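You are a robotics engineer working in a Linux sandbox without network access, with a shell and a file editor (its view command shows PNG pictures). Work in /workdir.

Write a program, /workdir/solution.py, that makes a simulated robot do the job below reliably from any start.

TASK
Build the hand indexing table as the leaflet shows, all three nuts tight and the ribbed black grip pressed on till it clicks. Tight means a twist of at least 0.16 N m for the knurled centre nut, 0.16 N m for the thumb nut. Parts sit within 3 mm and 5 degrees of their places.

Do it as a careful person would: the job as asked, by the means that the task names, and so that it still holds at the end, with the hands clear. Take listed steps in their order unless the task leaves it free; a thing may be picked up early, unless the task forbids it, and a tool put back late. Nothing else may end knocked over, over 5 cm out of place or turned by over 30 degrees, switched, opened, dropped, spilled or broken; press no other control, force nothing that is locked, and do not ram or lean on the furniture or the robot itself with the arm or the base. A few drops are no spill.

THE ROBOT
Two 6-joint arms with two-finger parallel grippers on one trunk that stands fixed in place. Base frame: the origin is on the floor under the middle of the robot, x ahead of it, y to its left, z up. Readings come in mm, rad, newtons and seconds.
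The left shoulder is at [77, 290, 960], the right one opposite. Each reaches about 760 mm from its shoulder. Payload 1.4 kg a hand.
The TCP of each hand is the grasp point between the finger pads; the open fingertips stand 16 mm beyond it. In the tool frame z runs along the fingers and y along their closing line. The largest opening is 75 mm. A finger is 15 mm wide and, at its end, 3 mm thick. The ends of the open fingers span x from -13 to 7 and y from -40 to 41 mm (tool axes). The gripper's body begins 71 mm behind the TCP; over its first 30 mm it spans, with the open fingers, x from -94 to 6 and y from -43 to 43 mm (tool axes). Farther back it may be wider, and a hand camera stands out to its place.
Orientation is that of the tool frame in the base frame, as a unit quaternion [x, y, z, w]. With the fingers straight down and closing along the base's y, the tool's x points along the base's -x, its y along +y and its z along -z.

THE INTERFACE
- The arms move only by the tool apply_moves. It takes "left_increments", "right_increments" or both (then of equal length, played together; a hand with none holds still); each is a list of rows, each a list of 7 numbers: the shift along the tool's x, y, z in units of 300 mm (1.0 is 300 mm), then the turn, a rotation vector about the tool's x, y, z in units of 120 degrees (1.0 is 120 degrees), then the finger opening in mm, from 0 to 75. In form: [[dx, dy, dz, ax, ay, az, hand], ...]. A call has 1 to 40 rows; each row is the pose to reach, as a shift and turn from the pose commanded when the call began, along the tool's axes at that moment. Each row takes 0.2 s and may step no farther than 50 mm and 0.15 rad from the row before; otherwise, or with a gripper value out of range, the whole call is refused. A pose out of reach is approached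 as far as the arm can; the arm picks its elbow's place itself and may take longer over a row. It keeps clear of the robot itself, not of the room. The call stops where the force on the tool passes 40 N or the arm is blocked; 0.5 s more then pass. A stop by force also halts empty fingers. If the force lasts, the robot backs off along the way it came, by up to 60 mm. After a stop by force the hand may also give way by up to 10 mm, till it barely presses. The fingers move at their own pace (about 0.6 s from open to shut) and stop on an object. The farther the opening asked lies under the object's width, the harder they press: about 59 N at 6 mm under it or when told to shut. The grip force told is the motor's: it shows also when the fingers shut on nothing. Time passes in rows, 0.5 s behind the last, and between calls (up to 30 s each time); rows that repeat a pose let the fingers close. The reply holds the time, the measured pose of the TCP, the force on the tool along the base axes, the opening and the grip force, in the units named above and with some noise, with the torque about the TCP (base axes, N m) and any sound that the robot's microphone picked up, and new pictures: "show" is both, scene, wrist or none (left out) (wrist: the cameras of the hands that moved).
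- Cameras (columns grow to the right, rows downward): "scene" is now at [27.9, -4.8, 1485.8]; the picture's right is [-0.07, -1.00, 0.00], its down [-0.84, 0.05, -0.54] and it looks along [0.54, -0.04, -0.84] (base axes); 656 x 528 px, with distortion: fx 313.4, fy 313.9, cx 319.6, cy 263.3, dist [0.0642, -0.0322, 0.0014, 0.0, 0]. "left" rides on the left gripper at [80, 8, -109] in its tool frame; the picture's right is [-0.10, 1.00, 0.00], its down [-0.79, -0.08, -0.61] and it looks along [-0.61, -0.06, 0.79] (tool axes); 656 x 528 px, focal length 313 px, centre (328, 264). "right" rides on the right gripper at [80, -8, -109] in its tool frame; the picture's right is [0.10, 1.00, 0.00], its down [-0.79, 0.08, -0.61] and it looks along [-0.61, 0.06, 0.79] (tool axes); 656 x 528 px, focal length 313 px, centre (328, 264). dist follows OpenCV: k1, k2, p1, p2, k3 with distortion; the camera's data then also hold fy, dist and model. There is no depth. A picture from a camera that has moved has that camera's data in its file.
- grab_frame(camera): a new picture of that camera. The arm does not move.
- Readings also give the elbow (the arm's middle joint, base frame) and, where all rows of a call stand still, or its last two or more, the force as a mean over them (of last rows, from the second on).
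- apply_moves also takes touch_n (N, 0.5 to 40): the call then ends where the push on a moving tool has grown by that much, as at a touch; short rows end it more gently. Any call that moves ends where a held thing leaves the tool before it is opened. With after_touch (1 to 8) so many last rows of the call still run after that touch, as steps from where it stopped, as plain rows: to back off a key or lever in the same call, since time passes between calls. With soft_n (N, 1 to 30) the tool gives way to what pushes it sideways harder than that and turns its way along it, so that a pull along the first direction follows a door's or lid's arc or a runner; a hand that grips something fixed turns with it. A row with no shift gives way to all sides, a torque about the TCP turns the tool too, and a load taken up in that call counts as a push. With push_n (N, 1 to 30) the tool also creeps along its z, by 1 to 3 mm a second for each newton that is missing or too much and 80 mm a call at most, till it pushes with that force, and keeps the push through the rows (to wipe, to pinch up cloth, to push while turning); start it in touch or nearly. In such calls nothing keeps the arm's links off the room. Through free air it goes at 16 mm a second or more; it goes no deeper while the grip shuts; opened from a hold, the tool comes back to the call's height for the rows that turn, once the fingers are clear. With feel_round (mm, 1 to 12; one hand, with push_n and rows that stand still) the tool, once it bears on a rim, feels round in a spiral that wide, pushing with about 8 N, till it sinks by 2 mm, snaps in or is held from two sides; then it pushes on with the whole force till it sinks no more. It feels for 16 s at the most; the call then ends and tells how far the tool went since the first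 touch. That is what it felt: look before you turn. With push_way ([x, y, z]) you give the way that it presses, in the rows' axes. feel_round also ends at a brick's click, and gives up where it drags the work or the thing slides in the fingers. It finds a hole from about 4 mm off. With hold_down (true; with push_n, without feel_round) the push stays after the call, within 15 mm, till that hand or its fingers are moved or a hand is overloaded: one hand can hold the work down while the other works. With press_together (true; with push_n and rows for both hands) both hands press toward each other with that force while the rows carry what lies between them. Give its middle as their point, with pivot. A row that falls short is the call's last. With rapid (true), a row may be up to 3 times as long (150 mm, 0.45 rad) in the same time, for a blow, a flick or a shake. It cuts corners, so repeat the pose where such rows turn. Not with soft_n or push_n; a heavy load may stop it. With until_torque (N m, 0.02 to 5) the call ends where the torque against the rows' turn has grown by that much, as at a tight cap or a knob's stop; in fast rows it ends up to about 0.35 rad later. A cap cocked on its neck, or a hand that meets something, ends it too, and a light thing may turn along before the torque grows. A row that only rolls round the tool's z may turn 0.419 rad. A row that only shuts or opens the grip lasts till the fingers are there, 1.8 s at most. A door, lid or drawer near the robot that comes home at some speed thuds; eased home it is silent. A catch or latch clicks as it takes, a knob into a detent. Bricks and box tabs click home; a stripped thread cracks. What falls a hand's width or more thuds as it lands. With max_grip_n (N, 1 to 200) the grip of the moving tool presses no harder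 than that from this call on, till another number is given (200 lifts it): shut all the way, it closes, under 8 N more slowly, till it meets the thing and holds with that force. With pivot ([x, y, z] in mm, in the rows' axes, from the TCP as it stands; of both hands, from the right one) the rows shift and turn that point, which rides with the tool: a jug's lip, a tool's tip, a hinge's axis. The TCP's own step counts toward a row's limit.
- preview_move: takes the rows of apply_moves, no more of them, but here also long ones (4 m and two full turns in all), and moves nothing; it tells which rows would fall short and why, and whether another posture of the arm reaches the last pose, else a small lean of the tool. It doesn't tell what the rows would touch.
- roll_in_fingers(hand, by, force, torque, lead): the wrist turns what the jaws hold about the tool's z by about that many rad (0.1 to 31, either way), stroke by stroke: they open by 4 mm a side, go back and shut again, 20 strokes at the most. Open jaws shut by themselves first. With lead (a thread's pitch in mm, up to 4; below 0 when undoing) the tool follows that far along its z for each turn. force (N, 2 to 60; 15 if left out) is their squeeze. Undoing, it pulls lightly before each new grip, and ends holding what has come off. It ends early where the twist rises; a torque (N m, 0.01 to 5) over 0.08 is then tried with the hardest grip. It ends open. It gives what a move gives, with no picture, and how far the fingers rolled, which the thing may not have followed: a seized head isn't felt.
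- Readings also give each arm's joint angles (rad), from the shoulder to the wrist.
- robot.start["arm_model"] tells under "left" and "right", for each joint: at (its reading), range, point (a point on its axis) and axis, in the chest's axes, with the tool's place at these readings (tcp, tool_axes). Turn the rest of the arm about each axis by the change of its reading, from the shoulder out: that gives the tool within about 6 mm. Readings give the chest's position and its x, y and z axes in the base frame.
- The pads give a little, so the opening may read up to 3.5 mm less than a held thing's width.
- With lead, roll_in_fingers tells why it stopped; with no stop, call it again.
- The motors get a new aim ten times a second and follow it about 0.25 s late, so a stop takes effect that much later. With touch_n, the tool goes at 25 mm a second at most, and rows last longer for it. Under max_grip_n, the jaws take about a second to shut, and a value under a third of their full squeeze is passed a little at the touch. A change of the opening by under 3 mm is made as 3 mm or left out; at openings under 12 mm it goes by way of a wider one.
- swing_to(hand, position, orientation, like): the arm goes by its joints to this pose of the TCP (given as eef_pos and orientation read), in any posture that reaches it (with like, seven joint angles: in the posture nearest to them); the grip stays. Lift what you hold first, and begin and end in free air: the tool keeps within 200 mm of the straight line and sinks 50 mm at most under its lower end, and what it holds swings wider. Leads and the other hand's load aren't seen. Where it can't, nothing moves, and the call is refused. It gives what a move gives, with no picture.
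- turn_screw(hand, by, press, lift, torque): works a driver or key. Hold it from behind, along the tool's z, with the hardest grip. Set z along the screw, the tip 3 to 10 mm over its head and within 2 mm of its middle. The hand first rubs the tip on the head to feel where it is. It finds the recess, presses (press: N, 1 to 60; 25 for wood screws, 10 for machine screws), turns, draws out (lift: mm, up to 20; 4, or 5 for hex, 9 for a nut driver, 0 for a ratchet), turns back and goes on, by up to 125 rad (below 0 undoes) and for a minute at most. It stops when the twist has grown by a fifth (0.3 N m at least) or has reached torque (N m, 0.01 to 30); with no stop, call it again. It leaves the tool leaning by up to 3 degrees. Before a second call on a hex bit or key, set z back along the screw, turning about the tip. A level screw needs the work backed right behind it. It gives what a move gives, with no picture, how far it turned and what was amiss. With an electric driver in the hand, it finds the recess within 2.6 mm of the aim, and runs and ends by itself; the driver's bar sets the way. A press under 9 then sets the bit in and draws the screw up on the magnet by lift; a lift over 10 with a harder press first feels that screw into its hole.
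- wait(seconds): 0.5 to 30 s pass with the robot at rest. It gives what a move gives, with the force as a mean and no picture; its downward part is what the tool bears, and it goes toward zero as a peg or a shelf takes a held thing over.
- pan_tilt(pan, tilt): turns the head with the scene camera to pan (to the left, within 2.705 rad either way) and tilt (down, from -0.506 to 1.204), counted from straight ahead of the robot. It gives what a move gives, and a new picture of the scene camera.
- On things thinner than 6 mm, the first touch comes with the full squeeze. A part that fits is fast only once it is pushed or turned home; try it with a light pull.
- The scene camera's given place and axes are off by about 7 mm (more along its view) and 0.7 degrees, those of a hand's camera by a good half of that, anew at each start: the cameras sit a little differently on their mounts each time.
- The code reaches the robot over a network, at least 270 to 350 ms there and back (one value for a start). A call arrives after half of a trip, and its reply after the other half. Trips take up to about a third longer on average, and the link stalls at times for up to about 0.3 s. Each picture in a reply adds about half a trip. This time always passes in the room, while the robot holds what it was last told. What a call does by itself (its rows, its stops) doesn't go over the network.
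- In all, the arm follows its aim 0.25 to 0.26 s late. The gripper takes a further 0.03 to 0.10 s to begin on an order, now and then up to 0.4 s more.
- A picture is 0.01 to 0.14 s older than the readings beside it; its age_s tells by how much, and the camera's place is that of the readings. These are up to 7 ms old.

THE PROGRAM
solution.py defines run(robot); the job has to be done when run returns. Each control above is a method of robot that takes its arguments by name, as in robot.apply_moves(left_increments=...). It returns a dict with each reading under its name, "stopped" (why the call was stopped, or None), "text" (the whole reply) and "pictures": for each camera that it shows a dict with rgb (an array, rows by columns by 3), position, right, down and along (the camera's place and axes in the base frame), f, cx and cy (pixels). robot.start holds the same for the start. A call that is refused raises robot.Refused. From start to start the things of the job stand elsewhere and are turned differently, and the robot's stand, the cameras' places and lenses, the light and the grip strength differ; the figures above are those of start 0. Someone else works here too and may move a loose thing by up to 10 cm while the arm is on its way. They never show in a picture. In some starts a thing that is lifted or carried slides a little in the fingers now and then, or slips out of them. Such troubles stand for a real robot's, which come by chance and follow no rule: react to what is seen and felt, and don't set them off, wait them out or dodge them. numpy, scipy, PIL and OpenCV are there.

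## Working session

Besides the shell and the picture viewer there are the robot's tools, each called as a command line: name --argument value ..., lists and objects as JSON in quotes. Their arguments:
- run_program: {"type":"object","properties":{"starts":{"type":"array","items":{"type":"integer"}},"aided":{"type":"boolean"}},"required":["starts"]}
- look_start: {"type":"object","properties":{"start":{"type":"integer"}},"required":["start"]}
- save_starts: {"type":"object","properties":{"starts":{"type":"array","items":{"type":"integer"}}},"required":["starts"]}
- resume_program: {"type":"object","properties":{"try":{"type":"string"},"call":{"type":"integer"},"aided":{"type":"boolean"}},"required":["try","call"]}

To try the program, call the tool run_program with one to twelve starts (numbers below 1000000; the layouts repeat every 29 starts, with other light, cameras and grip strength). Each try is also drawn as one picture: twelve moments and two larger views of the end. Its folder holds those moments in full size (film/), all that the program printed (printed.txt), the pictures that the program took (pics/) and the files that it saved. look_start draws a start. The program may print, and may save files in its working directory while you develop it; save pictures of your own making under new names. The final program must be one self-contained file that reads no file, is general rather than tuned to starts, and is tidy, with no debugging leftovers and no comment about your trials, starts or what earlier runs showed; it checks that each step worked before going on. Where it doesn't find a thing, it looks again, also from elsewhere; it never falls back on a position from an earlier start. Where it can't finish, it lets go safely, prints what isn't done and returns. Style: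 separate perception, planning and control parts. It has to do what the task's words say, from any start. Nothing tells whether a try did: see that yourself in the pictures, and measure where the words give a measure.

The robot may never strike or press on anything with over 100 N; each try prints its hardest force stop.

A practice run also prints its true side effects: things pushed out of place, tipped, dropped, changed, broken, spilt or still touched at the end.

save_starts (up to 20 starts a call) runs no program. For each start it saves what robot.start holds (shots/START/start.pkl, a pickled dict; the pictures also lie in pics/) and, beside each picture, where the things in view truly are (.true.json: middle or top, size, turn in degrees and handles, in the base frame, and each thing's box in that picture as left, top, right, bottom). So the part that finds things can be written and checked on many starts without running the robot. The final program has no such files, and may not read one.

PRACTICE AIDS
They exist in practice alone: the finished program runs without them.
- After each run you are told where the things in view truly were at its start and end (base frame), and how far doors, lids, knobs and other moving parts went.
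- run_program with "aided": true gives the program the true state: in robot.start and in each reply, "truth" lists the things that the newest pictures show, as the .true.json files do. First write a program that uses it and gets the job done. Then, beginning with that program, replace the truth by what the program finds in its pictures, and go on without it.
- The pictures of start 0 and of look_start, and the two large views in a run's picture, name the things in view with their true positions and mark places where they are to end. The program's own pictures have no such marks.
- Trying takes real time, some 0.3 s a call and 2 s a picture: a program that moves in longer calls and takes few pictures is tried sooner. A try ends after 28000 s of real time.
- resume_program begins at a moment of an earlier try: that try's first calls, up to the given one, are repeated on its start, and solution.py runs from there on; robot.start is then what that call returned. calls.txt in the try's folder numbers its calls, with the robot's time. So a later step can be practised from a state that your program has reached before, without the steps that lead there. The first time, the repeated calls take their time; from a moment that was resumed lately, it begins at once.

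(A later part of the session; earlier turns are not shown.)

run_program --starts '[144,140,148,149,150,151,152,153,154,155,156,157]'

```text
start 144: the program ran to its end; ended at 1935 s after 675 calls; force stops 0; side effects: none; picture: runs/041_start144/film.png
truly, at the start (base frame, mm): thrust bearing middle [280.0, 88.0, 748.0], turned 145.0 degrees; worm wheel middle [313.0, 218.0, 755.0], turned -147.0 degrees; slotted face plate middle [487.0, 220.0, 753.0], turned -76.0 degrees; worm shaft middle [594.0, -226.0, 760.0], turned -32.0 degrees; half shell middle [372.0, 81.0, 748.0], turned 26.0 degrees; saddle clamp middle [336.0, -350.0, 748.0], turned -11.0 degrees; half shell middle [246.0, -177.0, 748.0], turned -25.0 degrees; saddle clamp middle [385.0, -130.0, 748.0], turned -178.0 degrees; thumb nut middle [454.0, -209.0, 747.0], turned -68.0 degrees; thumb nut middle [371.0, -217.0, 747.0], turned 66.0 degrees; knurled centre nut middle [244.0, -43.0, 747.0], turned -175.0 degrees; ribbed hand grip middle [562.0, -349.0, 764.0], turned -123.0 degrees; sample gear middle [355.0, -488.0, 749.0], turned -90.0 degrees; knob holder middle [562.0, -350.0, 744.0], turned -123.0 degrees; brown sample mailer left inner wall middle [350.0, -587.0, 741.0], turned to 0.0 degrees (shut 90.0, open 0.0); worm holder middle [600.0, -218.0, 751.0], turned -125.0 degrees
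truly, at the end (base frame, mm): thrust bearing middle [455.0, -27.0, 762.0], turned -88.0 degrees; worm wheel middle [455.0, -27.0, 786.0], turned -49.0 degrees; slotted face plate middle [455.0, -27.0, 814.0], turned 1.0 degrees; worm shaft middle [411.0, -36.0, 777.0], turned 0.0 degrees; half shell middle [411.0, 17.0, 769.0], turned 90.0 degrees; saddle clamp middle [411.0, 17.0, 785.0], turned 90.0 degrees; half shell middle [411.0, -71.0, 769.0], turned 90.0 degrees; saddle clamp middle [412.0, -71.0, 785.0], turned 90.0 degrees; thumb nut middle [394.0, 17.0, 800.0], turned 101.0 degrees; thumb nut middle [394.0, -71.0, 800.0], turned -137.0 degrees; knurled centre nut middle [455.0, -27.0, 834.0], turned 47.0 degrees; ribbed hand grip middle [411.0, -99.0, 777.0], turned 0.0 degrees; sample gear middle [355.0, -488.0, 749.0], turned -90.0 degrees; brown sample mailer left inner wall middle [350.0, -587.0, 741.0], turned to 0.0 degrees (shut 90.0, open 0.0); brown sample mailer left wall top middle [350.0, -620.0, 741.0], turned to 0.0 degrees (shut 90.0, open 0.0); brown sample mailer left front ear middle [264.0, -663.0, 741.0], turned to -0.0 degrees (shut 90.0, open 0.0)
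truly, parts that move: brown sample mailer left inner wall turns from 90 (shut) to 0 (open) degrees: 0 at the start, 0 to 0 on the way, 0 at the end; brown sample mailer left wall top turns from 90 (shut) to 0 (open) degrees: 0 at the start, 0 to 0 on the way, 0 at the end; brown sample mailer left front ear turns from 90 (shut) to 0 (open) degrees: -0 at the start, -0 to -0 on the way, -0 at the end; brown sample mailer left outer wall turns from 90 (shut) to 0 (open) degrees: -0 at the start, -0 to -0 on the way, -0 at the end; brown sample mailer left lid wing turns from 90 (shut) to 0 (open) degrees: 0 at the start, 0 to 0 on the way, 0 at the end
worm shaft: the fingers closed to 30.0 mm instead of 10
The table is built.

start 140: the program ran to its end; ended at 1844 s after 658 calls; force stops 0; side effects: none; picture: runs/041_start140/film.png
truly, at the start (base frame, mm): thrust bearing middle [480.0, 239.0, 748.0], turned -41.0 degrees; worm wheel middle [316.0, 363.0, 755.0], turned -29.0 degrees; slotted face plate middle [362.0, 96.0, 753.0], turned 139.0 degrees; worm shaft middle [548.0, -59.0, 760.0], turned -2.0 degrees; half shell middle [511.0, -191.0, 748.0], turned 27.0 degrees; saddle clamp middle [624.0, 8.0, 748.0], turned -173.0 degrees; half shell middle [607.0, 149.0, 748.0], turned -67.0 degrees; saddle clamp middle [487.0, -67.0, 748.0], turned 29.0 degrees; thumb nut middle [288.0, -37.0, 747.0], turned 170.0 degrees; thumb nut middle [312.0, -148.0, 747.0], turned -133.0 degrees; knurled centre nut middle [409.0, 315.0, 747.0], turned 155.0 degrees; ribbed hand grip middle [383.0, -42.0, 764.0], turned -126.0 degrees; knob holder middle [382.0, -43.0, 744.0], turned -126.0 degrees; sample gear middle [405.0, -338.0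, 749.0], turned -90.0 degrees; worm holder middle [549.0, -49.0, 751.0], turned -95.0 degrees; brown sample mailer left inner wall middle [400.0, -437.0, 741.0], turned to 0.0 degrees (shut 90.0, open 0.0)
truly, at the end (base frame, mm): thrust bearing middle [505.0, 123.0, 762.0], turned 117.0 degrees; worm wheel middle [505.0, 123.0, 786.0], turned -157.0 degrees; slotted face plate middle [505.0, 123.0, 814.0], turned 90.0 degrees; worm shaft middle [461.0, 114.0, 777.0], turned 180.0 degrees; half shell middle [461.0, 79.0, 769.0], turned 90.0 degrees; saddle clamp middle [461.0, 167.0, 785.0], turned 90.0 degrees; half shell middle [461.0, 167.0, 769.0], turned -90.0 degrees; saddle clamp middle [461.0, 79.0, 785.0], turned 89.0 degrees; thumb nut middle [444.0, 167.0, 800.0], turned -23.0 degrees; thumb nut middle [444.0, 79.0, 800.0], turned 130.0 degrees; knurled centre nut middle [505.0, 123.0, 834.0], turned 81.0 degrees; ribbed hand grip middle [461.0, 51.0, 777.0], turned 0.0 degrees; brown sample mailer left front ear middle [314.0, -513.0, 741.0], turned to -0.0 degrees (shut 90.0, open 0.0); brown sample mailer left inner wall middle [400.0, -437.0, 741.0], turned to 0.0 degrees (shut 90.0, open 0.0); brown sample mailer left wall top middle [400.0, -470.0, 741.0], turned to 0.0 degrees (shut 90.0, open 0.0); brown sample mailer left outer wall middle [400.0, -504.0, 741.0], turned to -0.0 degrees (shut 90.0, open 0.0)
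truly, parts that move: brown sample mailer left inner wall turns from 90 (shut) to 0 (open) degrees: 0 at the start, 0 to 0 on the way, 0 at the end; brown sample mailer left front ear turns from 90 (shut) to 0 (open) degrees: -0 at the start, -0 to -0 on the way, -0 at the end; brown sample mailer left wall top turns from 90 (shut) to 0 (open) degrees: 0 at the start, 0 to 0 on the way, 0 at the end; brown sample mailer left outer wall turns from 90 (shut) to 0 (open) degrees: -0 at the start, -0 to -0 on the way, -0 at the end
half shell: the right arm doesn't reach that far
The table is built.

start 148: the program ran to its end; ended at 1552 s after 534 calls; force stops 0; side effects: none; picture: runs/041_start148/film.png
truly, at the start (base frame, mm): thrust bearing middle [381.0, 408.0, 748.0], turned 166.0 degrees; worm wheel middle [289.0, 348.0, 755.0], turned 17.0 degrees; slotted face plate middle [515.0, 369.0, 753.0], turned -77.0 degrees; worm shaft middle [577.0, 8.0, 760.0], turned 0.0 degrees; half shell middle [251.0, -103.0, 748.0], turned 118.0 degrees; saddle clamp middle [351.0, 245.0, 748.0], turned 74.0 degrees; half shell middle [378.0, -204.0, 748.0], turned 101.0 degrees; saddle clamp middle [285.0, 135.0, 748.0], turned -34.0 degrees; thumb nut middle [546.0, -95.0, 747.0], turned 89.0 degrees; thumb nut middle [256.0, 56.0, 747.0], turned 81.0 degrees; knurled centre nut middle [439.0, 40.0, 747.0], turned 153.0 degrees; ribbed hand grip middle [469.0, -88.0, 764.0], turned -53.0 degrees; knob holder middle [470.0, -88.0, 744.0], turned -53.0 degrees; sample gear middle [355.0, -338.0, 749.0], turned -90.0 degrees; worm holder middle [577.0, 18.0, 751.0], turned -93.0 degrees
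truly, at the end (base frame, mm): thrust bearing middle [455.0, 123.0, 762.0], turned -42.0 degrees; worm wheel middle [455.0, 123.0, 786.0], turned -7.0 degrees; slotted face plate middle [455.0, 123.0, 814.0], turned -90.0 degrees; worm shaft middle [411.0, 114.0, 777.0], turned 0.0 degrees; half shell middle [411.0, 167.0, 769.0], turned -90.0 degrees; saddle clamp middle [411.0, 167.0, 785.0], turned 90.0 degrees; half shell middle [411.0, 79.0, 769.0], turned 90.0 degrees; saddle clamp middle [411.0, 79.0, 785.0], turned -90.0 degrees; thumb nut middle [394.0, 79.0, 800.0], turned -124.0 degrees; thumb nut middle [394.0, 167.0, 800.0], turned -115.0 degrees; knurled centre nut middle [455.0, 123.0, 834.0], turned -4.0 degrees; ribbed hand grip middle [411.0, 51.0, 777.0], turned 0.0 degrees; brown sample mailer left inner wall middle [350.0, -437.0, 741.0], turned to 0.0 degrees (shut 90.0, open 0.0); brown sample mailer left front ear middle [265.0, -513.0, 741.0], turned to -0.0 degrees (shut 90.0, open 0.0); brown sample mailer left wall top middle [350.0, -470.0, 741.0], turned to 0.0 degrees (shut 90.0, open 0.0); sample gear middle [355.0, -338.0, 749.0], turned -90.0 degrees
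truly, parts that move: brown sample mailer left front ear turns from 90 (shut) to 0 (open) degrees: -0 at the start, -0 to -0 on the way, -0 at the end; brown sample mailer left inner wall turns from 90 (shut) to 0 (open) degrees: 0 at the start, 0 to 0 on the way, 0 at the end; brown sample mailer left wall top turns from 90 (shut) to 0 (open) degrees: 0 at the start, 0 to 0 on the way, 0 at the end; brown sample mailer left outer wall turns from 90 (shut) to 0 (open) degrees: -0 at the start, -0 to -0 on the way, -0 at the end
worm shaft: the fingers closed to 29.9 mm instead of 10
The table is built.

start 149: the program ran to its end; ended at 1770 s after 628 calls; force stops 0; side effects: none; picture: runs/041_start149/film.png
truly, at the start (base frame, mm): thrust bearing middle [640.0, 121.0, 748.0], turned 72.0 degrees; worm wheel middle [331.0, 130.0, 755.0], turned 137.0 degrees; slotted face plate middle [478.0, 300.0, 753.0], turned -57.0 degrees; worm shaft middle [634.0, -93.0, 760.0], turned 27.0 degrees; half shell middle [657.0, -269.0, 748.0], turned 8.0 degrees; saddle clamp middle [455.0, 15.0, 748.0], turned 71.0 degrees; half shell middle [472.0, -59.0, 748.0], turned -17.0 degrees; saddle clamp middle [587.0, 223.0, 748.0], turned 77.0 degrees; thumb nut middle [546.0, -144.0, 747.0], turned 108.0 degrees; thumb nut middle [545.0, -231.0, 747.0], turned -158.0 degrees; knurled centre nut middle [346.0, 286.0, 747.0], turned -35.0 degrees; ribbed hand grip middle [442.0, -193.0, 764.0], turned -73.0 degrees; brown sample mailer left front ear middle [365.0, -513.0, 741.0], turned to -0.0 degrees (shut 90.0, open 0.0); brown sample mailer front wall middle [364.0, -633.0, 741.0], turned to 0.0 degrees (shut 90.0, open 0.0); brown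 sample mailer left wall top middle [450.0, -470.0, 741.0], turned to 0.0 degrees (shut 90.0, open 0.0); brown sample mailer left outer wall middle [450.0, -504.0, 741.0], turned to -0.0 degrees (shut 90.0, open 0.0)
truly, at the end (base frame, mm): thrust bearing middle [555.0, 123.0, 762.0], turned 94.0 degrees; worm wheel middle [555.0, 123.0, 786.0], turned -136.0 degrees; slotted face plate middle [555.0, 123.0, 814.0], turned 0.0 degrees; worm shaft middle [511.0, 114.0, 777.0], turned 0.0 degrees; half shell middle [511.0, 79.0, 769.0], turned 90.0 degrees; saddle clamp middle [511.0, 167.0, 785.0], turned -90.0 degrees; half shell middle [511.0, 167.0, 769.0], turned -90.0 degrees; saddle clamp middle [511.0, 79.0, 785.0], turned 90.0 degrees; thumb nut middle [494.0, 167.0, 800.0], turned 54.0 degrees; thumb nut middle [494.0, 79.0, 800.0], turned -5.0 degrees; knurled centre nut middle [555.0, 123.0, 834.0], turned -135.0 degrees; ribbed hand grip middle [511.0, 51.0, 777.0], turned 0.0 degrees; brown sample mailer left front ear middle [365.0, -513.0, 741.0], turned to -0.0 degrees (shut 90.0, open 0.0); brown sample mailer left inner wall middle [450.0, -437.0, 741.0], turned to 0.0 degrees (shut 90.0, open 0.0); brown sample mailer left wall top middle [450.0, -470.0, 741.0], turned to 0.0 degrees (shut 90.0, open 0.0); brown sample mailer left outer wall middle [450.0, -504.0, 741.0], turned to -0.0 degrees (shut 90.0, open 0.0)
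truly, parts that move: brown sample mailer left front ear turns from 90 (shut) to 0 (open) degrees: -0 at the start, -0 to -0 on the way, -0 at the end; brown sample mailer front wall turns from 90 (shut) to 0 (open) degrees: 0 at the start, 0 to 0 on the way, 0 at the end; brown sample mailer left wall top turns from 90 (shut) to 0 (open) degrees: 0 at the start, 0 to 0 on the way, 0 at the end; brown sample mailer left outer wall turns from 90 (shut) to 0 (open) degrees: -0 at the start, -0 to -0 on the way, -0 at the end; brown sample mailer left inner wall turns from 90 (shut) to 0 (open) degrees: 0 at the start, 0 to 0 on the way, 0 at the end; brown sample mailer left lid wing turns from 90 (shut) to 0 (open) degrees: 0 at the start, 0 to 0 on the way, 0 at the end
worm wheel: it doesn't lie as it did a moment ago
thumb nut: the left arm stopped: stopped in row 6 (left hand): the held thing left the tool; the commanded pose is now the measured one
The table is built.

start 150: the program ran to its end; ended at 1657 s after 595 calls; force stops 0; side effects: none; picture: runs/041_start150/film.png
truly, at the start (base frame, mm): thrust bearing middle [329.0, 490.0, 748.0], turned -179.0 degrees; worm wheel middle [430.0, 498.0, 755.0], turned -122.0 degrees; slotted face plate middle [486.0, 348.0, 753.0], turned -84.0 degrees; worm shaft middle [546.0, 12.0, 760.0], turned 13.0 degrees; half shell middle [314.0, 112.0, 748.0], turned 49.0 degrees; saddle clamp middle [286.0, -19.0, 748.0], turned 113.0 degrees; half shell middle [564.0, 151.0, 748.0], turned -93.0 degrees; saddle clamp middle [451.0, 257.0, 748.0], turned 35.0 degrees; thumb nut middle [277.0, -192.0, 747.0], turned -128.0 degrees; thumb nut middle [364.0, 24.0, 747.0], turned 98.0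 degrees; knurled centre nut middle [277.0, 273.0, 747.0], turned -169.0 degrees; ribbed hand grip middle [426.0, -52.0, 764.0], turned -83.0 degrees; knob holder middle [426.0, -53.0, 744.0], turned -83.0 degrees; worm holder middle [544.0, 22.0, 751.0], turned -79.0 degrees; sample gear middle [355.0, -288.0, 749.0], turned -90.0 degrees
truly, at the end (base frame, mm): slotted face plate middle [455.0, 173.0, 814.0], turned -90.0 degrees; worm shaft middle [411.0, 163.0, 777.0], turned 180.0 degrees; half shell middle [411.0, 217.0, 769.0], turned 90.0 degrees; saddle clamp middle [411.0, 129.0, 785.0], turned 91.0 degrees; half shell middle [411.0, 129.0, 769.0], turned 90.0 degrees; saddle clamp middle [412.0, 217.0, 785.0], turned 90.0 degrees; thumb nut middle [394.0, 129.0, 800.0], turned -72.0 degrees; thumb nut middle [394.0, 217.0, 800.0], turned -109.0 degrees; knurled centre nut middle [455.0, 173.0, 834.0], turned 157.0 degrees; ribbed hand grip middle [411.0, 100.0, 777.0], turned 0.0 degrees; brown sample mailer left front ear middle [264.0, -463.0, 741.0], turned to -0.0 degrees (shut 90.0, open 0.0); brown sample mailer left outer wall middle [350.0, -454.0, 741.0], turned to -0.0 degrees (shut 90.0, open 0.0); brown sample mailer left wall top middle [350.0, -420.0, 741.0], turned to 0.0 degrees (shut 90.0, open 0.0); brown sample mailer left inner wall middle [350.0, -387.0, 741.0], turned to 0.0 degrees (shut 90.0, open 0.0); brown sample mailer front wall middle [263.0, -583.0, 741.0], turned to 0.0 degrees (shut 90.0, open 0.0); sample gear middle [355.0, -288.0, 749.0], turned -90.0 degrees
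truly, parts that move: brown sample mailer left inner wall turns from 90 (shut) to 0 (open) degrees: 0 at the start, 0 to 0 on the way, 0 at the end; brown sample mailer front wall turns from 90 (shut) to 0 (open) degrees: 0 at the start, 0 to 0 on the way, 0 at the end; brown sample mailer left front ear turns from 90 (shut) to 0 (open) degrees: -0 at the start, -0 to -0 on the way, -0 at the end; brown sample mailer left outer wall turns from 90 (shut) to 0 (open) degrees: -0 at the start, -0 to -0 on the way, -0 at the end; brown sample mailer left wall top turns from 90 (shut) to 0 (open) degrees: 0 at the start, 0 to 0 on the way, 0 at the end
thrust bearing: it has slid too far in the fingers
The table is built.

start 151: the program ran to its end; ended at 486 s after 168 calls; force stops 0; side effects: none; picture: runs/041_start151/film.png
truly, at the start (base frame, mm): thrust bearing middle [384.0, -12.0, 748.0], turned -23.0 degrees; worm wheel middle [580.0, 349.0, 755.0], turned 12.0 degrees; slotted face plate middle [531.0, 186.0, 753.0], turned 168.0 degrees; worm shaft middle [517.0, -106.0, 760.0], turned -3.0 degrees; half shell middle [678.0, -38.0, 748.0], turned -1.0 degrees; saddle clamp middle [404.0, 50.0, 748.0], turned -114.0 degrees; half shell middle [632.0, 84.0, 748.0], turned -34.0 degrees; saddle clamp middle [347.0, 141.0, 748.0], turned -111.0 degrees; thumb nut middle [391.0, -293.0, 747.0], turned -36.0 degrees; thumb nut middle [445.0, 4.0, 747.0], turned 178.0 degrees; knurled centre nut middle [330.0, 231.0, 747.0], turned -11.0 degrees; ribbed hand grip middle [440.0, -139.0, 764.0], turned -103.0 degrees; knob holder middle [439.0, -139.0, 744.0], turned -103.0 degrees; worm holder middle [518.0, -96.0, 751.0],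 turned -96.0 degrees; sample gear middle [455.0, -388.0, 749.0], turned -90.0 degrees
truly, at the end (base frame, mm): thrust bearing middle [555.0, 73.0, 762.0], turned 0.0 degrees; worm wheel middle [555.0, 73.0, 786.0], turned -19.0 degrees; slotted face plate middle [531.0, 186.0, 753.0], turned 168.0 degrees; worm shaft middle [517.0, -106.0, 760.0], turned -3.0 degrees; half shell middle [634.0, -46.0, 751.0], turned 5.0 degrees; saddle clamp middle [404.0, 50.0, 748.0], turned -114.0 degrees; half shell middle [511.0, 117.0, 769.0], turned -90.0 degrees; saddle clamp middle [347.0, 141.0, 748.0], turned -111.0 degrees; thumb nut middle [391.0, -293.0, 747.0], turned -36.0 degrees; thumb nut middle [445.0, 4.0, 747.0], turned 178.0 degrees; knurled centre nut middle [330.0, 231.0, 747.0], turned -11.0 degrees; ribbed hand grip middle [440.0, -139.0, 764.0], turned -103.0 degrees; brown sample mailer left front ear middle [364.0, -563.0, 741.0], turned to -0.0 degrees (shut 90.0, open 0.0); sample gear middle [455.0, -388.0, 749.0], turned -90.0 degrees; brown sample mailer left inner wall middle [450.0, -487.0, 741.0], turned to 0.0 degrees (shut 90.0, open 0.0); brown sample mailer left wall top middle [450.0, -520.0, 741.0], turned to 0.0 degrees (shut 90.0, open 0.0)
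truly, parts that move: brown sample mailer left front ear turns from 90 (shut) to 0 (open) degrees: -0 at the start, -0 to -0 on the way, -0 at the end; brown sample mailer left inner wall turns from 90 (shut) to 0 (open) degrees: 0 at the start, 0 to 0 on the way, 0 at the end; brown sample mailer left wall top turns from 90 (shut) to 0 (open) degrees: 0 at the start, 0 to 0 on the way, 0 at the end; brown sample mailer left outer wall turns from 90 (shut) to 0 (open) degrees: -0 at the start, -0 to -0 on the way, -0 at the end
half shell: there is no way to take it
half shell: there is no way to take it
half shell: there is no way to take it
half shell: there is no way to take it
half shell: there is no way to take it
half shell: there is no way to take it
half shell: there is no way to take it
half shell: there is no way to take it
half shell: there is no way to take it
half shell: there is no way to take it
half shell: given up
Not fitted: half shell, worm shaft, saddle clamp, saddle clamp, thumb nut, thumb nut, hand grip, face plate, centre nut

start 152: the program ran to its end; ended at 1823 s after 653 calls; force stops 0; side effects: none; picture: runs/041_start152/film.png
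truly, at the start (base frame, mm): thrust bearing middle [261.0, 295.0, 748.0], turned -104.0 degrees; worm wheel middle [357.0, 234.0, 755.0], turned -111.0 degrees; slotted face plate middle [501.0, 206.0, 753.0], turned 59.0 degrees; worm shaft middle [426.0, -114.0, 760.0], turned -29.0 degrees; half shell middle [292.0, -230.0, 748.0], turned 147.0 degrees; saddle clamp middle [283.0, 83.0, 748.0], turned -100.0 degrees; half shell middle [668.0, -212.0, 748.0], turned -18.0 degrees; saddle clamp middle [254.0, -168.0, 748.0], turned -10.0 degrees; thumb nut middle [349.0, -143.0, 747.0], turned -156.0 degrees; thumb nut middle [371.0, -15.0, 747.0], turned 90.0 degrees; knurled centre nut middle [275.0, -66.0, 747.0], turned 127.0 degrees; ribbed hand grip middle [474.0, -267.0, 764.0], turned -70.0 degrees; worm holder middle [431.0, -106.0, 751.0], turned -122.0 degrees; knob holder middle [474.0, -268.0, 744.0], turned -70.0 degrees; sample gear middle [355.0, -388.0, 749.0], turned -90.0 degrees; hand table leaflet middle [701.0, 61.0, 873.0], turned -93.0 degrees
truly, at the end (base frame, mm): thrust bearing middle [455.0, 73.0, 762.0], turned 137.0 degrees; worm wheel middle [455.0, 73.0, 786.0], turned -129.0 degrees; slotted face plate middle [455.0, 73.0, 814.0], turned 0.0 degrees; worm shaft middle [411.0, 64.0, 777.0], turned 180.0 degrees; half shell middle [411.0, 29.0, 769.0], turned 90.0 degrees; saddle clamp middle [411.0, 29.0, 785.0], turned -90.0 degrees; half shell middle [411.0, 117.0, 769.0], turned -90.0 degrees; saddle clamp middle [411.0, 117.0, 785.0], turned 90.0 degrees; thumb nut middle [394.0, 29.0, 800.0], turned -17.0 degrees; thumb nut middle [394.0, 117.0, 800.0], turned -74.0 degrees; knurled centre nut middle [455.0, 73.0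, 834.0], turned 77.0 degrees; ribbed hand grip middle [411.0, 1.0, 777.0], turned 0.0 degrees; sample gear middle [355.0, -388.0, 749.0], turned -90.0 degrees; brown sample mailer left inner wall middle [350.0, -487.0, 741.0], turned to 0.0 degrees (shut 90.0, open 0.0); brown sample mailer left wall top middle [350.0, -520.0, 741.0], turned to 0.0 degrees (shut 90.0, open 0.0); brown sample mailer left front ear middle [264.0, -563.0, 741.0], turned to -0.0 degrees (shut 90.0, open 0.0)
truly, parts that move: brown sample mailer left inner wall turns from 90 (shut) to 0 (open) degrees: 0 at the start, 0 to 0 on the way, 0 at the end; brown sample mailer left wall top turns from 90 (shut) to 0 (open) degrees: 0 at the start, 0 to 0 on the way, 0 at the end; brown sample mailer left front ear turns from 90 (shut) to 0 (open) degrees: -0 at the start, -0 to -0 on the way, -0 at the end
The table is built.

start 153: the program ran to its end; ended at 1965 s after 667 calls; force stops 0; side effects: none; picture: runs/041_start153/film.png
truly, at the start (base frame, mm): thrust bearing middle [394.0, 73.0, 748.0], turned -180.0 degrees; worm wheel middle [364.0, 265.0, 755.0], turned 66.0 degrees; slotted face plate middle [558.0, 153.0, 753.0], turned -167.0 degrees; worm shaft middle [562.0, -192.0, 760.0], turned 5.0 degrees; half shell middle [324.0, -23.0, 748.0], turned -30.0 degrees; saddle clamp middle [384.0, 170.0, 748.0], turned -42.0 degrees; half shell middle [577.0, 31.0, 748.0], turned 65.0 degrees; saddle clamp middle [345.0, -414.0, 748.0], turned 41.0 degrees; thumb nut middle [365.0, -299.0, 747.0], turned 28.0 degrees; thumb nut middle [307.0, -98.0, 747.0], turned -161.0 degrees; knurled centre nut middle [585.0, -60.0, 747.0], turned 76.0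 degrees; ribbed hand grip middle [407.0, -218.0, 764.0], turned -55.0 degrees; knob holder middle [408.0, -219.0, 744.0], turned -55.0 degrees; worm holder middle [561.0, -182.0, 751.0], turned -88.0 degrees; sample gear middle [405.0, -488.0, 749.0], turned -90.0 degrees
truly, at the end (base frame, mm): worm wheel middle [505.0, -27.0, 786.0], turned 21.0 degrees; slotted face plate middle [505.0, -27.0, 814.0], turned -180.0 degrees; worm shaft middle [461.0, -36.0, 777.0], turned 180.0 degrees; half shell middle [461.0, -71.0, 769.0], turned -90.0 degrees; saddle clamp middle [461.0, 17.0, 785.0], turned -90.0 degrees; half shell middle [462.0, 17.0, 769.0], turned 90.0 degrees; saddle clamp middle [462.0, -71.0, 785.0], turned -90.0 degrees; thumb nut middle [444.0, 17.0, 800.0], turned -166.0 degrees; thumb nut middle [444.0, -71.0, 800.0], turned -43.0 degrees; knurled centre nut middle [505.0, -27.0, 834.0], turned -67.0 degrees; ribbed hand grip middle [461.0, -99.0, 777.0], turned 180.0 degrees; sample gear middle [405.0, -488.0, 749.0], turned -90.0 degrees; brown sample mailer left inner wall middle [400.0, -587.0, 741.0], turned to 0.0 degrees (shut 90.0, open 0.0); brown sample mailer left wall top middle [400.0, -620.0, 741.0], turned to 0.0 degrees (shut 90.0, open 0.0); brown sample mailer left front ear middle [315.0, -663.0, 741.0], turned to -0.0 degrees (shut 90.0, open 0.0); brown sample mailer left outer wall middle [400.0, -654.0, 741.0], turned to -0.0 degrees (shut 90.0, open 0.0)
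truly, parts that move: brown sample mailer left inner wall turns from 90 (shut) to 0 (open) degrees: 0 at the start, 0 to 0 on the way, 0 at the end; brown sample mailer left wall top turns from 90 (shut) to 0 (open) degrees: 0 at the start, 0 to 0 on the way, 0 at the end; brown sample mailer left outer wall turns from 90 (shut) to 0 (open) degrees: -0 at the start, -0 to -0 on the way, -0 at the end; brown sample mailer left front ear turns from 90 (shut) to 0 (open) degrees: -0 at the start, -0 to -0 on the way, -0 at the end
worm wheel: it doesn't lie as it did a moment ago
worm wheel: it isn't where it was
hand grip: the right arm stopped: stopped in row 12 (right hand): the held thing left the tool; the commanded pose is now the measured one
The table is built.

start 154: the program ran to its end; ended at 1589 s after 562 calls; force stops 0; side effects: none; picture: runs/041_start154/film.png
truly, at the start (base frame, mm): thrust bearing middle [375.0, -157.0, 748.0], turned -104.0 degrees; worm wheel middle [367.0, 318.0, 755.0], turned 116.0 degrees; slotted face plate middle [512.0, 232.0, 753.0], turned 31.0 degrees; worm shaft middle [552.0, -137.0, 760.0], turned -1.0 degrees; half shell middle [372.0, 104.0, 748.0], turned -82.0 degrees; saddle clamp middle [285.0, -87.0, 748.0], turned -38.0 degrees; half shell middle [336.0, -246.0, 748.0], turned 131.0 degrees; saddle clamp middle [556.0, -339.0, 748.0], turned 173.0 degrees; thumb nut middle [347.0, -365.0, 747.0], turned -137.0 degrees; thumb nut middle [352.0, 23.0, 747.0], turned 43.0 degrees; knurled centre nut middle [581.0, 27.0, 747.0], turned -83.0 degrees; ribbed hand grip middle [451.0, -220.0, 764.0], turned -96.0 degrees; knob holder middle [451.0, -221.0, 744.0], turned -96.0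 degrees; sample gear middle [405.0, -388.0, 749.0], turned -90.0 degrees; worm holder middle [552.0, -127.0, 751.0], turned -94.0 degrees; brown sample mailer left inner wall middle [400.0, -487.0, 741.0], turned to 0.0 degrees (shut 90.0, open 0.0)
truly, at the end (base frame, mm): thrust bearing middle [505.0, 73.0, 762.0], turned -74.0 degrees; worm wheel middle [505.0, 74.0, 786.0], turned -166.0 degrees; slotted face plate middle [505.0, 73.0, 814.0], turned -179.0 degrees; worm shaft middle [462.0, 64.0, 777.0], turned 0.0 degrees; half shell middle [462.0, 117.0, 769.0], turned -90.0 degrees; saddle clamp middle [461.0, 117.0, 785.0], turned 90.0 degrees; half shell middle [462.0, 29.0, 769.0], turned 90.0 degrees; saddle clamp middle [461.0, 29.0, 785.0], turned -90.0 degrees; thumb nut middle [444.0, 29.0, 800.0], turned 41.0 degrees; thumb nut middle [444.0, 117.0, 800.0], turned -170.0 degrees; knurled centre nut middle [505.0, 73.0, 834.0], turned -116.0 degrees; ribbed hand grip middle [462.0, 1.0, 777.0], turned 0.0 degrees; brown sample mailer left front ear middle [315.0, -563.0, 741.0], turned to -0.0 degrees (shut 90.0, open 0.0); sample gear middle [405.0, -388.0, 749.0], turned -90.0 degrees; brown sample mailer left inner wall middle [400.0, -487.0, 741.0], turned to 0.0 degrees (shut 90.0, open 0.0); brown sample mailer left wall top middle [400.0, -520.0, 741.0], turned to 0.0 degrees (shut 90.0, open 0.0)
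truly, parts that move: brown sample mailer left inner wall turns from 90 (shut) to 0 (open) degrees: 0 at the start, 0 to 0 on the way, 0 at the end; brown sample mailer left front ear turns from 90 (shut) to 0 (open) degrees: -0 at the start, -0 to -0 on the way, -0 at the end; brown sample mailer left wall top turns from 90 (shut) to 0 (open) degrees: 0 at the start, 0 to 0 on the way, 0 at the end
half shell: it doesn't lie as it did a moment ago
The table is built.

start 155: the program ran to its end; ended at 1404 s after 511 calls; force stops 0; side effects: none; picture: runs/041_start155/film.png
truly, at the start (base frame, mm): thrust bearing middle [408.0, 47.0, 748.0], turned 70.0 degrees; worm wheel middle [649.0, 157.0, 755.0], turned -143.0 degrees; slotted face plate middle [519.0, 305.0, 753.0], turned 62.0 degrees; worm shaft middle [640.0, -207.0, 760.0], turned -2.0 degrees; half shell middle [532.0, -132.0, 748.0], turned -130.0 degrees; saddle clamp middle [446.0, -81.0, 748.0], turned 21.0 degrees; half shell middle [482.0, -279.0, 748.0], turned 67.0 degrees; saddle clamp middle [475.0, 121.0, 748.0], turned 151.0 degrees; thumb nut middle [393.0, -94.0, 747.0], turned -175.0 degrees; thumb nut middle [493.0, -70.0, 747.0], turned -134.0 degrees; knurled centre nut middle [564.0, 181.0, 747.0], turned 129.0 degrees; ribbed hand grip middle [563.0, -213.0, 764.0], turned -98.0 degrees; knob holder middle [563.0, -214.0, 744.0], turned -98.0 degrees; sample gear middle [455.0, -438.0, 749.0], turned -90.0 degrees; worm holder middle [641.0, -197.0, 751.0], turned -94.0 degrees
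truly, at the end (base frame, mm): thrust bearing middle [555.0, 23.0, 762.0], turned 79.0 degrees; worm wheel middle [555.0, 23.0, 786.0], turned -152.0 degrees; slotted face plate middle [555.0, 23.0, 814.0], turned 0.0 degrees; worm shaft middle [511.0, 13.0, 777.0], turned 0.0 degrees; half shell middle [511.0, 67.0, 769.0], turned -90.0 degrees; saddle clamp middle [511.0, -21.0, 785.0], turned 90.0 degrees; half shell middle [511.0, -21.0, 769.0], turned 90.0 degrees; saddle clamp middle [511.0, 67.0, 785.0], turned 90.0 degrees; thumb nut middle [494.0, 67.0, 800.0], turned -52.0 degrees; thumb nut middle [494.0, -21.0, 800.0], turned -47.0 degrees; knurled centre nut middle [555.0, 23.0, 834.0], turned 23.0 degrees; ribbed hand grip middle [511.0, -50.0, 777.0], turned 0.0 degrees; sample gear middle [455.0, -438.0, 749.0], turned -90.0 degrees; brown sample mailer left front ear middle [365.0, -613.0, 741.0], turned to -0.0 degrees (shut 90.0, open 0.0); brown sample mailer left inner wall middle [450.0, -537.0, 741.0], turned to 0.0 degrees (shut 90.0, open 0.0); brown sample mailer left wall top middle [450.0, -570.0, 741.0], turned to 0.0 degrees (shut 90.0, open 0.0)
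truly, parts that move: brown sample mailer left front ear turns from 90 (shut) to 0 (open) degrees: -0 at the start, -0 to -0 on the way, -0 at the end; brown sample mailer left inner wall turns from 90 (shut) to 0 (open) degrees: 0 at the start, 0 to 0 on the way, 0 at the end; brown sample mailer left wall top turns from 90 (shut) to 0 (open) degrees: 0 at the start, 0 to 0 on the way, 0 at the end; brown sample mailer left outer wall turns from 90 (shut) to 0 (open) degrees: -0 at the start, -0 to -0 on the way, -0 at the end
The table is built.

start 156: the program ran to its end; ended at 1844 s after 632 calls; force stops 0; side effects: none; picture: runs/041_start156/film.png
truly, at the start (base frame, mm): thrust bearing middle [358.0, 63.0, 748.0], turned 10.0 degrees; worm wheel middle [519.0, 376.0, 755.0], turned -125.0 degrees; slotted face plate middle [514.0, 252.0, 753.0], turned 80.0 degrees; worm shaft middle [574.0, -29.0, 760.0], turned -5.0 degrees; half shell middle [333.0, -67.0, 748.0], turned 155.0 degrees; saddle clamp middle [640.0, 122.0, 748.0], turned -136.0 degrees; half shell middle [527.0, -125.0, 748.0], turned -101.0 degrees; saddle clamp middle [372.0, -191.0, 748.0], turned 170.0 degrees; thumb nut middle [439.0, -268.0, 747.0], turned -177.0 degrees; thumb nut middle [444.0, 37.0, 747.0], turned 179.0 degrees; knurled centre nut middle [435.0, 386.0, 747.0], turned 58.0 degrees; ribbed hand grip middle [417.0, -104.0, 764.0], turned -56.0 degrees; knob holder middle [418.0, -105.0, 744.0], turned -56.0 degrees; worm holder middle [575.0, -19.0, 751.0], turned -97.0 degrees; sample gear middle [455.0, -338.0, 749.0], turned -90.0 degrees
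truly, at the end (base frame, mm): worm wheel middle [555.0, 123.0, 786.0], turned -150.0 degrees; slotted face plate middle [555.0, 123.0, 814.0], turned 90.0 degrees; worm shaft middle [511.0, 114.0, 777.0], turned 180.0 degrees; half shell middle [511.0, 167.0, 769.0], turned -90.0 degrees; saddle clamp middle [512.0, 79.0, 785.0], turned -90.0 degrees; half shell middle [511.0, 79.0, 769.0], turned -90.0 degrees; saddle clamp middle [511.0, 167.0, 785.0], turned 90.0 degrees; thumb nut middle [494.0, 79.0, 800.0], turned -2.0 degrees; thumb nut middle [494.0, 167.0, 800.0], turned 163.0 degrees; knurled centre nut middle [555.0, 123.0, 834.0], turned -71.0 degrees; ribbed hand grip middle [511.0, 51.0, 777.0], turned 0.0 degrees; brown sample mailer left front ear middle [365.0, -513.0, 741.0], turned to -0.0 degrees (shut 90.0, open 0.0); brown sample mailer left inner wall middle [450.0, -437.0, 741.0], turned to 0.0 degrees (shut 90.0, open 0.0); brown sample mailer left wall top middle [450.0, -470.0, 741.0], turned to 0.0 degrees (shut 90.0, open 0.0); brown sample mailer left outer wall middle [450.0, -504.0, 741.0], turned to -0.0 degrees (shut 90.0, open 0.0); sample gear middle [455.0, -338.0, 749.0], turned -90.0 degrees
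truly, parts that move: brown sample mailer left front ear turns from 90 (shut) to 0 (open) degrees: -0 at the start, -0 to -0 on the way, -0 at the end; brown sample mailer left inner wall turns from 90 (shut) to 0 (open) degrees: 0 at the start, 0 to 0 on the way, 0 at the end; brown sample mailer left wall top turns from 90 (shut) to 0 (open) degrees: 0 at the start, 0 to 0 on the way, 0 at the end; brown sample mailer left outer wall turns from 90 (shut) to 0 (open) degrees: -0 at the start, -0 to -0 on the way, -0 at the end
thumb nut: the left arm stopped: stopped in row 6 (left hand): the held thing left the tool; the commanded pose is now the measured one
thumb nut: the left arm stopped: stopped in row 6 (left hand): the held thing left the tool; the commanded pose is now the measured one
thumb nut: the fingertips slide over it
thumb nut: it isn't seen in the fingers
The table is built.

start 157: the program ran to its end; ended at 1711 s after 626 calls; force stops 0; side effects: none; picture: runs/041_start157/film.png
truly, at the start (base frame, mm): thrust bearing middle [372.0, 303.0, 748.0], turned -79.0 degrees; worm wheel middle [382.0, 401.0, 755.0], turned 151.0 degrees; slotted face plate middle [572.0, 398.0, 753.0], turned 180.0 degrees; worm shaft middle [625.0, 6.0, 760.0], turned 18.0 degrees; half shell middle [385.0, 222.0, 748.0], turned -155.0 degrees; saddle clamp middle [761.0, -100.0, 748.0], turned 66.0 degrees; half shell middle [400.0, -177.0, 748.0], turned -91.0 degrees; saddle clamp middle [535.0, 2.0, 748.0], turned -41.0 degrees; thumb nut middle [443.0, 162.0, 747.0], turned 100.0 degrees; thumb nut middle [528.0, 63.0, 747.0], turned -60.0 degrees; knurled centre nut middle [579.0, 286.0, 747.0], turned -19.0 degrees;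 ribbed hand grip middle [458.0, -10.0, 764.0], turned -84.0 degrees; knob holder middle [458.0, -11.0, 744.0], turned -84.0 degrees; sample gear middle [455.0, -288.0, 749.0], turned -90.0 degrees; worm holder middle [622.0, 16.0, 751.0], turned -75.0 degrees
truly, at the end (base frame, mm): worm wheel middle [555.0, 173.0, 786.0], turned -132.0 degrees; slotted face plate middle [555.0, 173.0, 814.0], turned -180.0 degrees; worm shaft middle [511.0, 164.0, 777.0], turned 180.0 degrees; half shell middle [511.0, 217.0, 769.0], turned -90.0 degrees; saddle clamp middle [511.0, 217.0, 785.0], turned -90.0 degrees; half shell middle [511.0, 129.0, 769.0], turned -90.0 degrees; saddle clamp middle [511.0, 129.0, 785.0], turned -90.0 degrees; thumb nut middle [494.0, 217.0, 800.0], turned -115.0 degrees; thumb nut middle [494.0, 129.0, 800.0], turned -138.0 degrees; knurled centre nut middle [555.0, 173.0, 834.0], turned -116.0 degrees; ribbed hand grip middle [511.0, 101.0, 777.0], turned 0.0 degrees; brown sample mailer left front ear middle [365.0, -463.0, 741.0], turned to -0.0 degrees (shut 90.0, open 0.0); brown sample mailer front wall middle [363.0, -583.0, 741.0], turned to 0.0 degrees (shut 90.0, open 0.0); brown sample mailer left outer wall middle [450.0, -454.0, 741.0], turned to -0.0 degrees (shut 90.0, open 0.0); brown sample mailer left wall top middle [450.0, -420.0, 741.0], turned to 0.0 degrees (shut 90.0, open 0.0); brown sample mailer left inner wall middle [450.0, -387.0, 741.0], turned to 0.0 degrees (shut 90.0, open 0.0)
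truly, parts that move: brown sample mailer left front ear turns from 90 (shut) to 0 (open) degrees: -0 at the start, -0 to -0 on the way, -0 at the end; brown sample mailer front wall turns from 90 (shut) to 0 (open) degrees: 0 at the start, 0 to 0 on the way, 0 at the end; brown sample mailer left outer wall turns from 90 (shut) to 0 (open) degrees: -0 at the start, -0 to -0 on the way, -0 at the end; brown sample mailer left wall top turns from 90 (shut) to 0 (open) degrees: 0 at the start, 0 to 0 on the way, 0 at the end; brown sample mailer left inner wall turns from 90 (shut) to 0 (open) degrees: 0 at the start, 0 to 0 on the way, 0 at the end
saddle clamp: the fingers closed to 0.0 mm instead of 14
thumb nut: the left arm stopped: stopped in row 4 (left hand): the held thing left the tool; the commanded pose is now the measured one
The table is built.
```

```bash
cd /workdir && grep -c regrip runs/041*/log.txt; grep -h -B6 -A6 "closed to 30\|closed to 29" runs/041_start144/log.txt runs/041_start148/log.txt | cut -c1-200; grep -h -A14 "== worm shaft" runs/041_start144/log.txt | grep -v see_ | cut -c1-160; cat cl.py
```

```text
runs/041_start140/log.txt:0
runs/041_start144/log.txt:6
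runs/041_start148/log.txt:6
runs/041_start149/log.txt:0
runs/041_start150/log.txt:0
runs/041_start151/log.txt:0
runs/041_start152/log.txt:0
runs/041_start153/log.txt:0
runs/041_start154/log.txt:0
runs/041_start155/log.txt:0
runs/041_start156/log.txt:0
runs/041_start157/log.txt:0
[168]    regrip 11.1
[171]    regrip 11.3
[174]    regrip 11.3
[177]    regrip 11.1
[180]    regrip 11.1
[183]    regrip 11.1
[185] TROUBLE the fingers closed to 30.0 mm instead of 10
[188]   travel right 1 off 5.5
[190] see_base right base NO sup [0.4] n 23 d [ 0.86  0.13 -0.05  0.06  0.07 -0.03] cam moved [0. 0. 0.] 0.1s
[190] see_part right worm's cradle ok sup [0.47 0.47] n 715 d [-0.2  -2.37  0.6  -0.17 -0.14  0.53] cam moved [ 0.08  0.04 -0.17] 0.7s
[191]   travel right 1 off 7.9
[192] see_base right base ok sup [0.48] n 770 d [ 0.65  0.69 -0.38  0.1   0.08 -0.04] cam moved [-0.66 -0.34  0.65] 0.2s
[192] see_part right worm's cradle ok sup [0.53 0.53] n 595 d [-0.51 -2.64  0.92 -0.03 -0.01  0.62] cam moved [ 0.02  0.01 -0.13] 0.5s
--
[161]    regrip 10.9
[164]    regrip 10.9
[167]    regrip 10.9
[170]    regrip 10.9
[173]    regrip 10.9
[176]    regrip 10.9
[178] TROUBLE the fingers closed to 29.9 mm instead of 10
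[181]   travel left 1 off 1.1
[182]   travel right 1 off 2.6
[184] see_base right base ok sup [0.62] n 433 d [-0.56  1.47  0.02  0.14  0.05  0.06] cam moved [ 0.29 -1.07  0.31] 0.2s
[184] see_part right worm's cradle ok sup [0.54 0.54] n 708 d [-0.11  0.84 -0.79  0.16 -0.01 -0.1 ] cam moved [-0.04 -0.02  0.19] 0.7s
[185]   travel right 1 off 2.7
[186] see_base right base ok sup [0.67] n 805 d [-1.33  0.67 -0.11  0.02  0.09  0.07] cam moved [ 0.83 -0.58  0.21] 0.4s
[163] == worm shaft right final lean 10 t 441.6
[164]   settle r err [-1.1 -1.2 -0.6] extra weight 0.16 w 30.0
[168]    regrip 11.1
[171]    regrip 11.3
[174]    regrip 11.3
[177]    regrip 11.1
[180]    regrip 11.1
[183]    regrip 11.1
[185] TROUBLE the fingers closed to 30.0 mm instead of 10
[188]   travel right 1 off 5.5
[191]   travel right 1 off 7.9
--
[276] == worm shaft right final lean 21 t 830.7
[277]   settle r err [ 3.9 -1.   8.1] extra weight 0.86 w 29.8
[282]    gripped 9.0 57.1 room 6.0
[285]   travel right 3 off 1.9
[287]   settle r err [-0.4 -0.5 -1.2] extra weight -0.45 w 9.0
[289]   settle r err [0.8 1.7 1.6] extra weight 0.32 w 9.0
# cl.py run lo hi side: the calls and readings
from dv import *
run,lo,hi,side=sys.argv[1],int(sys.argv[2]),int(sys.argv[3]),sys.argv[4]
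F,R=fits(run);calls=[c for c in R if c[0]!='preview_move'];n0=int(open(f'runs/{run}/calls.txt').read().split('\n')[-2].split()[0])-len(calls)
for k,(n,a,r) in enumerate(calls):
    if lo<=n0+k+1<=hi and side+'_eef_pos' in r:
        rows=a.get(side+'_increments',[[0]*7]);print(n0+k+1,len(rows),(np.array(rows[-1])*[300,300,300,120,120,120,1]).round(1),{x:y for x,y in a.items() if 'incre' not in x},r[side+'_eef_pos'],'F',r[side+'_wrist_force'],r[side+'_wrist_torque'],'w',r[side+'_gripper_width'],r[side+'_grasp_force'],(r['stopped'] or '')[:20])
```

```bash
cd /workdir && tail -42 runs/041_start151/log.txt | cut -c1-220; ls runs/041_start151/*.pkl; ls runs/041_start151/pics | grep png | tail -14 | tr '\n' ' '
```

```text
[143]   settle l err [-0.8 -0.1  0.5] extra weight 0.12 w 42.4
[144] see_base left base ok sup [0.73] n 315 d [ 0.59  0.91  0.18  0.01 -0.06  0.03] cam moved [-0.44 -0.65  0.05] 0.4s
[144] see_part left half shell ok sup [0.64 0.22 0.64 0.25] n 238 d [ 0.06 -0.45 -0.29 -0.06 -0.01  0.41] cam moved [-0.02 -0.02  0.07] 0.6s
[146]    gripped 22.3 43.0 room 6.0
[148] see_base left base ok sup [0.76] n 158 d [ 0.37  0.76  0.04  0.01 -0.04 -0.  ] cam moved [-0.24 -0.62  0.1 ] 0.4s
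[148] see_load left half shell ok sup [0.59 0.59] n 196 d [-0.07  0.13  0.9  -0.25  0.48 -0.36] cam moved [0. 0. 0.] 0.1s
[149]   travel left 2 off 0.8
[150] see_base left base ok sup [0.63] n 1282 d [ 0.62  1.35 -0.16 -0.05  0.04  0.14] cam moved [-0.61 -1.14  0.1 ] 0.4s
[150] see_load left half shell ok sup [0.61 0.61] n 196 d [-0.51 -0.2   0.45 -0.04  0.51 -0.88] cam moved [0. 0. 0.] 0.1s
[151]   settle l err [ 0.1 -0.1 -1.4] extra weight 0.15 w 22.3
[152] see_base left base ok sup [0.62] n 1194 d [-0.69 -1.36  0.33  0.    0.   -0.1 ] cam moved [ 0.58  1.14 -0.28] 0.4s
[152] see_load left half shell ok sup [0.58 0.58] n 191 d [-0.78  0.05  1.52 -0.27  1.01 -0.11] cam moved [0. 0. 0.] 0.1s
[153]   settle l err [0.7 0.6 0.5] extra weight -0.30 w 22.3
[154] see_base left base ok sup [0.6] n 1176 d [ 0.06  0.81 -0.07  0.    0.01  0.03] cam moved [-0.07 -0.71  0.05] 0.4s
[154] see_load left half shell ok sup [0.55 0.55] n 192 d [-0.3  -0.29  0.38 -0.17 -0.07 -0.83] cam moved [0. 0. 0.] 0.1s
[156] see_base left base ok sup [0.61] n 1167 d [ 0.38  0.23 -0.64 -0.02  0.04  0.09] cam moved [-0.33 -0.14  0.47] 0.4s
[156] see_load left half shell ok sup [0.6  0.59] n 169 d [-0.41  0.14  1.23 -0.01  0.76 -0.31] cam moved [0. 0. 0.] 0.1s
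[156]    feed 0 depth 12.6 aside [ 0.5 -0.2  0. ] f 0.50 off 12.1
[158] see_base left base ok sup [0.61] n 1157 d [-0.25  0.47 -0.27  0.03  0.05  0.01] cam moved [ 0.15 -0.39  0.13] 0.4s
[158] see_load left half shell ok sup [0.62 0.62] n 170 d [-0.96 -0.    0.94  0.18  0.39  0.03] cam moved [0. 0. 0.] 0.1s
[158]    feed 1 depth 12.7 aside [ 1.3 -0.   0. ] f 0.50 off 11.3
[160] see_base left base ok sup [0.61] n 1155 d [0.68 1.19 0.16 0.02 0.01 0.07] cam moved [-0.63 -0.97 -0.16] 0.4s
[160] see_load left half shell ok sup [0.6 0.6] n 180 d [-0.45 -0.1   0.49  0.23  0.04  0.12] cam moved [0. 0. 0.] 0.1s
[160]    feed 2 depth 12.6 aside [-2.8  0.2  0. ] f 0.78 off 15.6
[163] see_base left base ok sup [0.58] n 1161 d [-0.7  -1.46 -0.3   0.03 -0.03 -0.11] cam moved [0.66 1.24 0.28] 0.3s
[163] see_load left half shell ok sup [0.62 0.63] n 107 d [-0.7  -0.02  0.72 -0.36  0.2  -0.32] cam moved [0. 0. 0.] 0.1s
[163]    feed 0 depth -0.5 aside [-0.4 -0.1  0. ] f 0.49 off -0.1
[167] see_base left base ok sup [0.64] n 1421 d [-0.12 -0.88  0.33 -0.03 -0.   -0.06] cam moved [ 0.08  0.65 -0.24] 0.4s
[167] see_seated left half shell ok sup [0.61 0.61 0.6  0.44 0.64] n 149 d [ 0.92  0.12 -1.16 -0.63 -0.93 -0.59] cam moved [0. 0. 0.] 0.8s
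[167]    seat half shell -0.051142545450835464
[167] snapshot half shell
[167] TROUBLE there is no way to take it
[167] TROUBLE there is no way to take it
[167] TROUBLE there is no way to take it
[167] TROUBLE there is no way to take it
[167] TROUBLE there is no way to take it
[167] TROUBLE there is no way to take it
[167] TROUBLE there is no way to take it
[167] TROUBLE there is no way to take it
[167] TROUBLE there is no way to take it
[167] TROUBLE there is no way to take it
[168]   travel left 1 off 1.4
runs/041_start151/dbg.pkl
runs/041_start151/snap103.pkl
runs/041_start151/snap125.pkl
runs/041_start151/snap140.pkl
runs/041_start151/snap167.pkl
runs/041_start151/snap25.pkl
runs/041_start151/snap27.pkl
runs/041_start151/snap29.pkl
runs/041_start151/snap31.pkl
runs/041_start151/snap33.pkl
runs/041_start151/snap36.pkl
runs/041_start151/snap38.pkl
runs/041_start151/snap40.pkl
runs/041_start151/snap42.pkl
runs/041_start151/snap44.pkl
runs/041_start151/snap46.pkl
runs/041_start151/snap59.pkl
runs/041_start151/snap66.pkl
runs/041_start151/snap79.pkl
163_left.png 165_left.png 171_left.png 173_left.png 175_left.png 179_left.png 182_left.png 184_left.png 186_left.png 188_left.png 190_left.png 193_left.png 196_left.png 200_left.png 
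```

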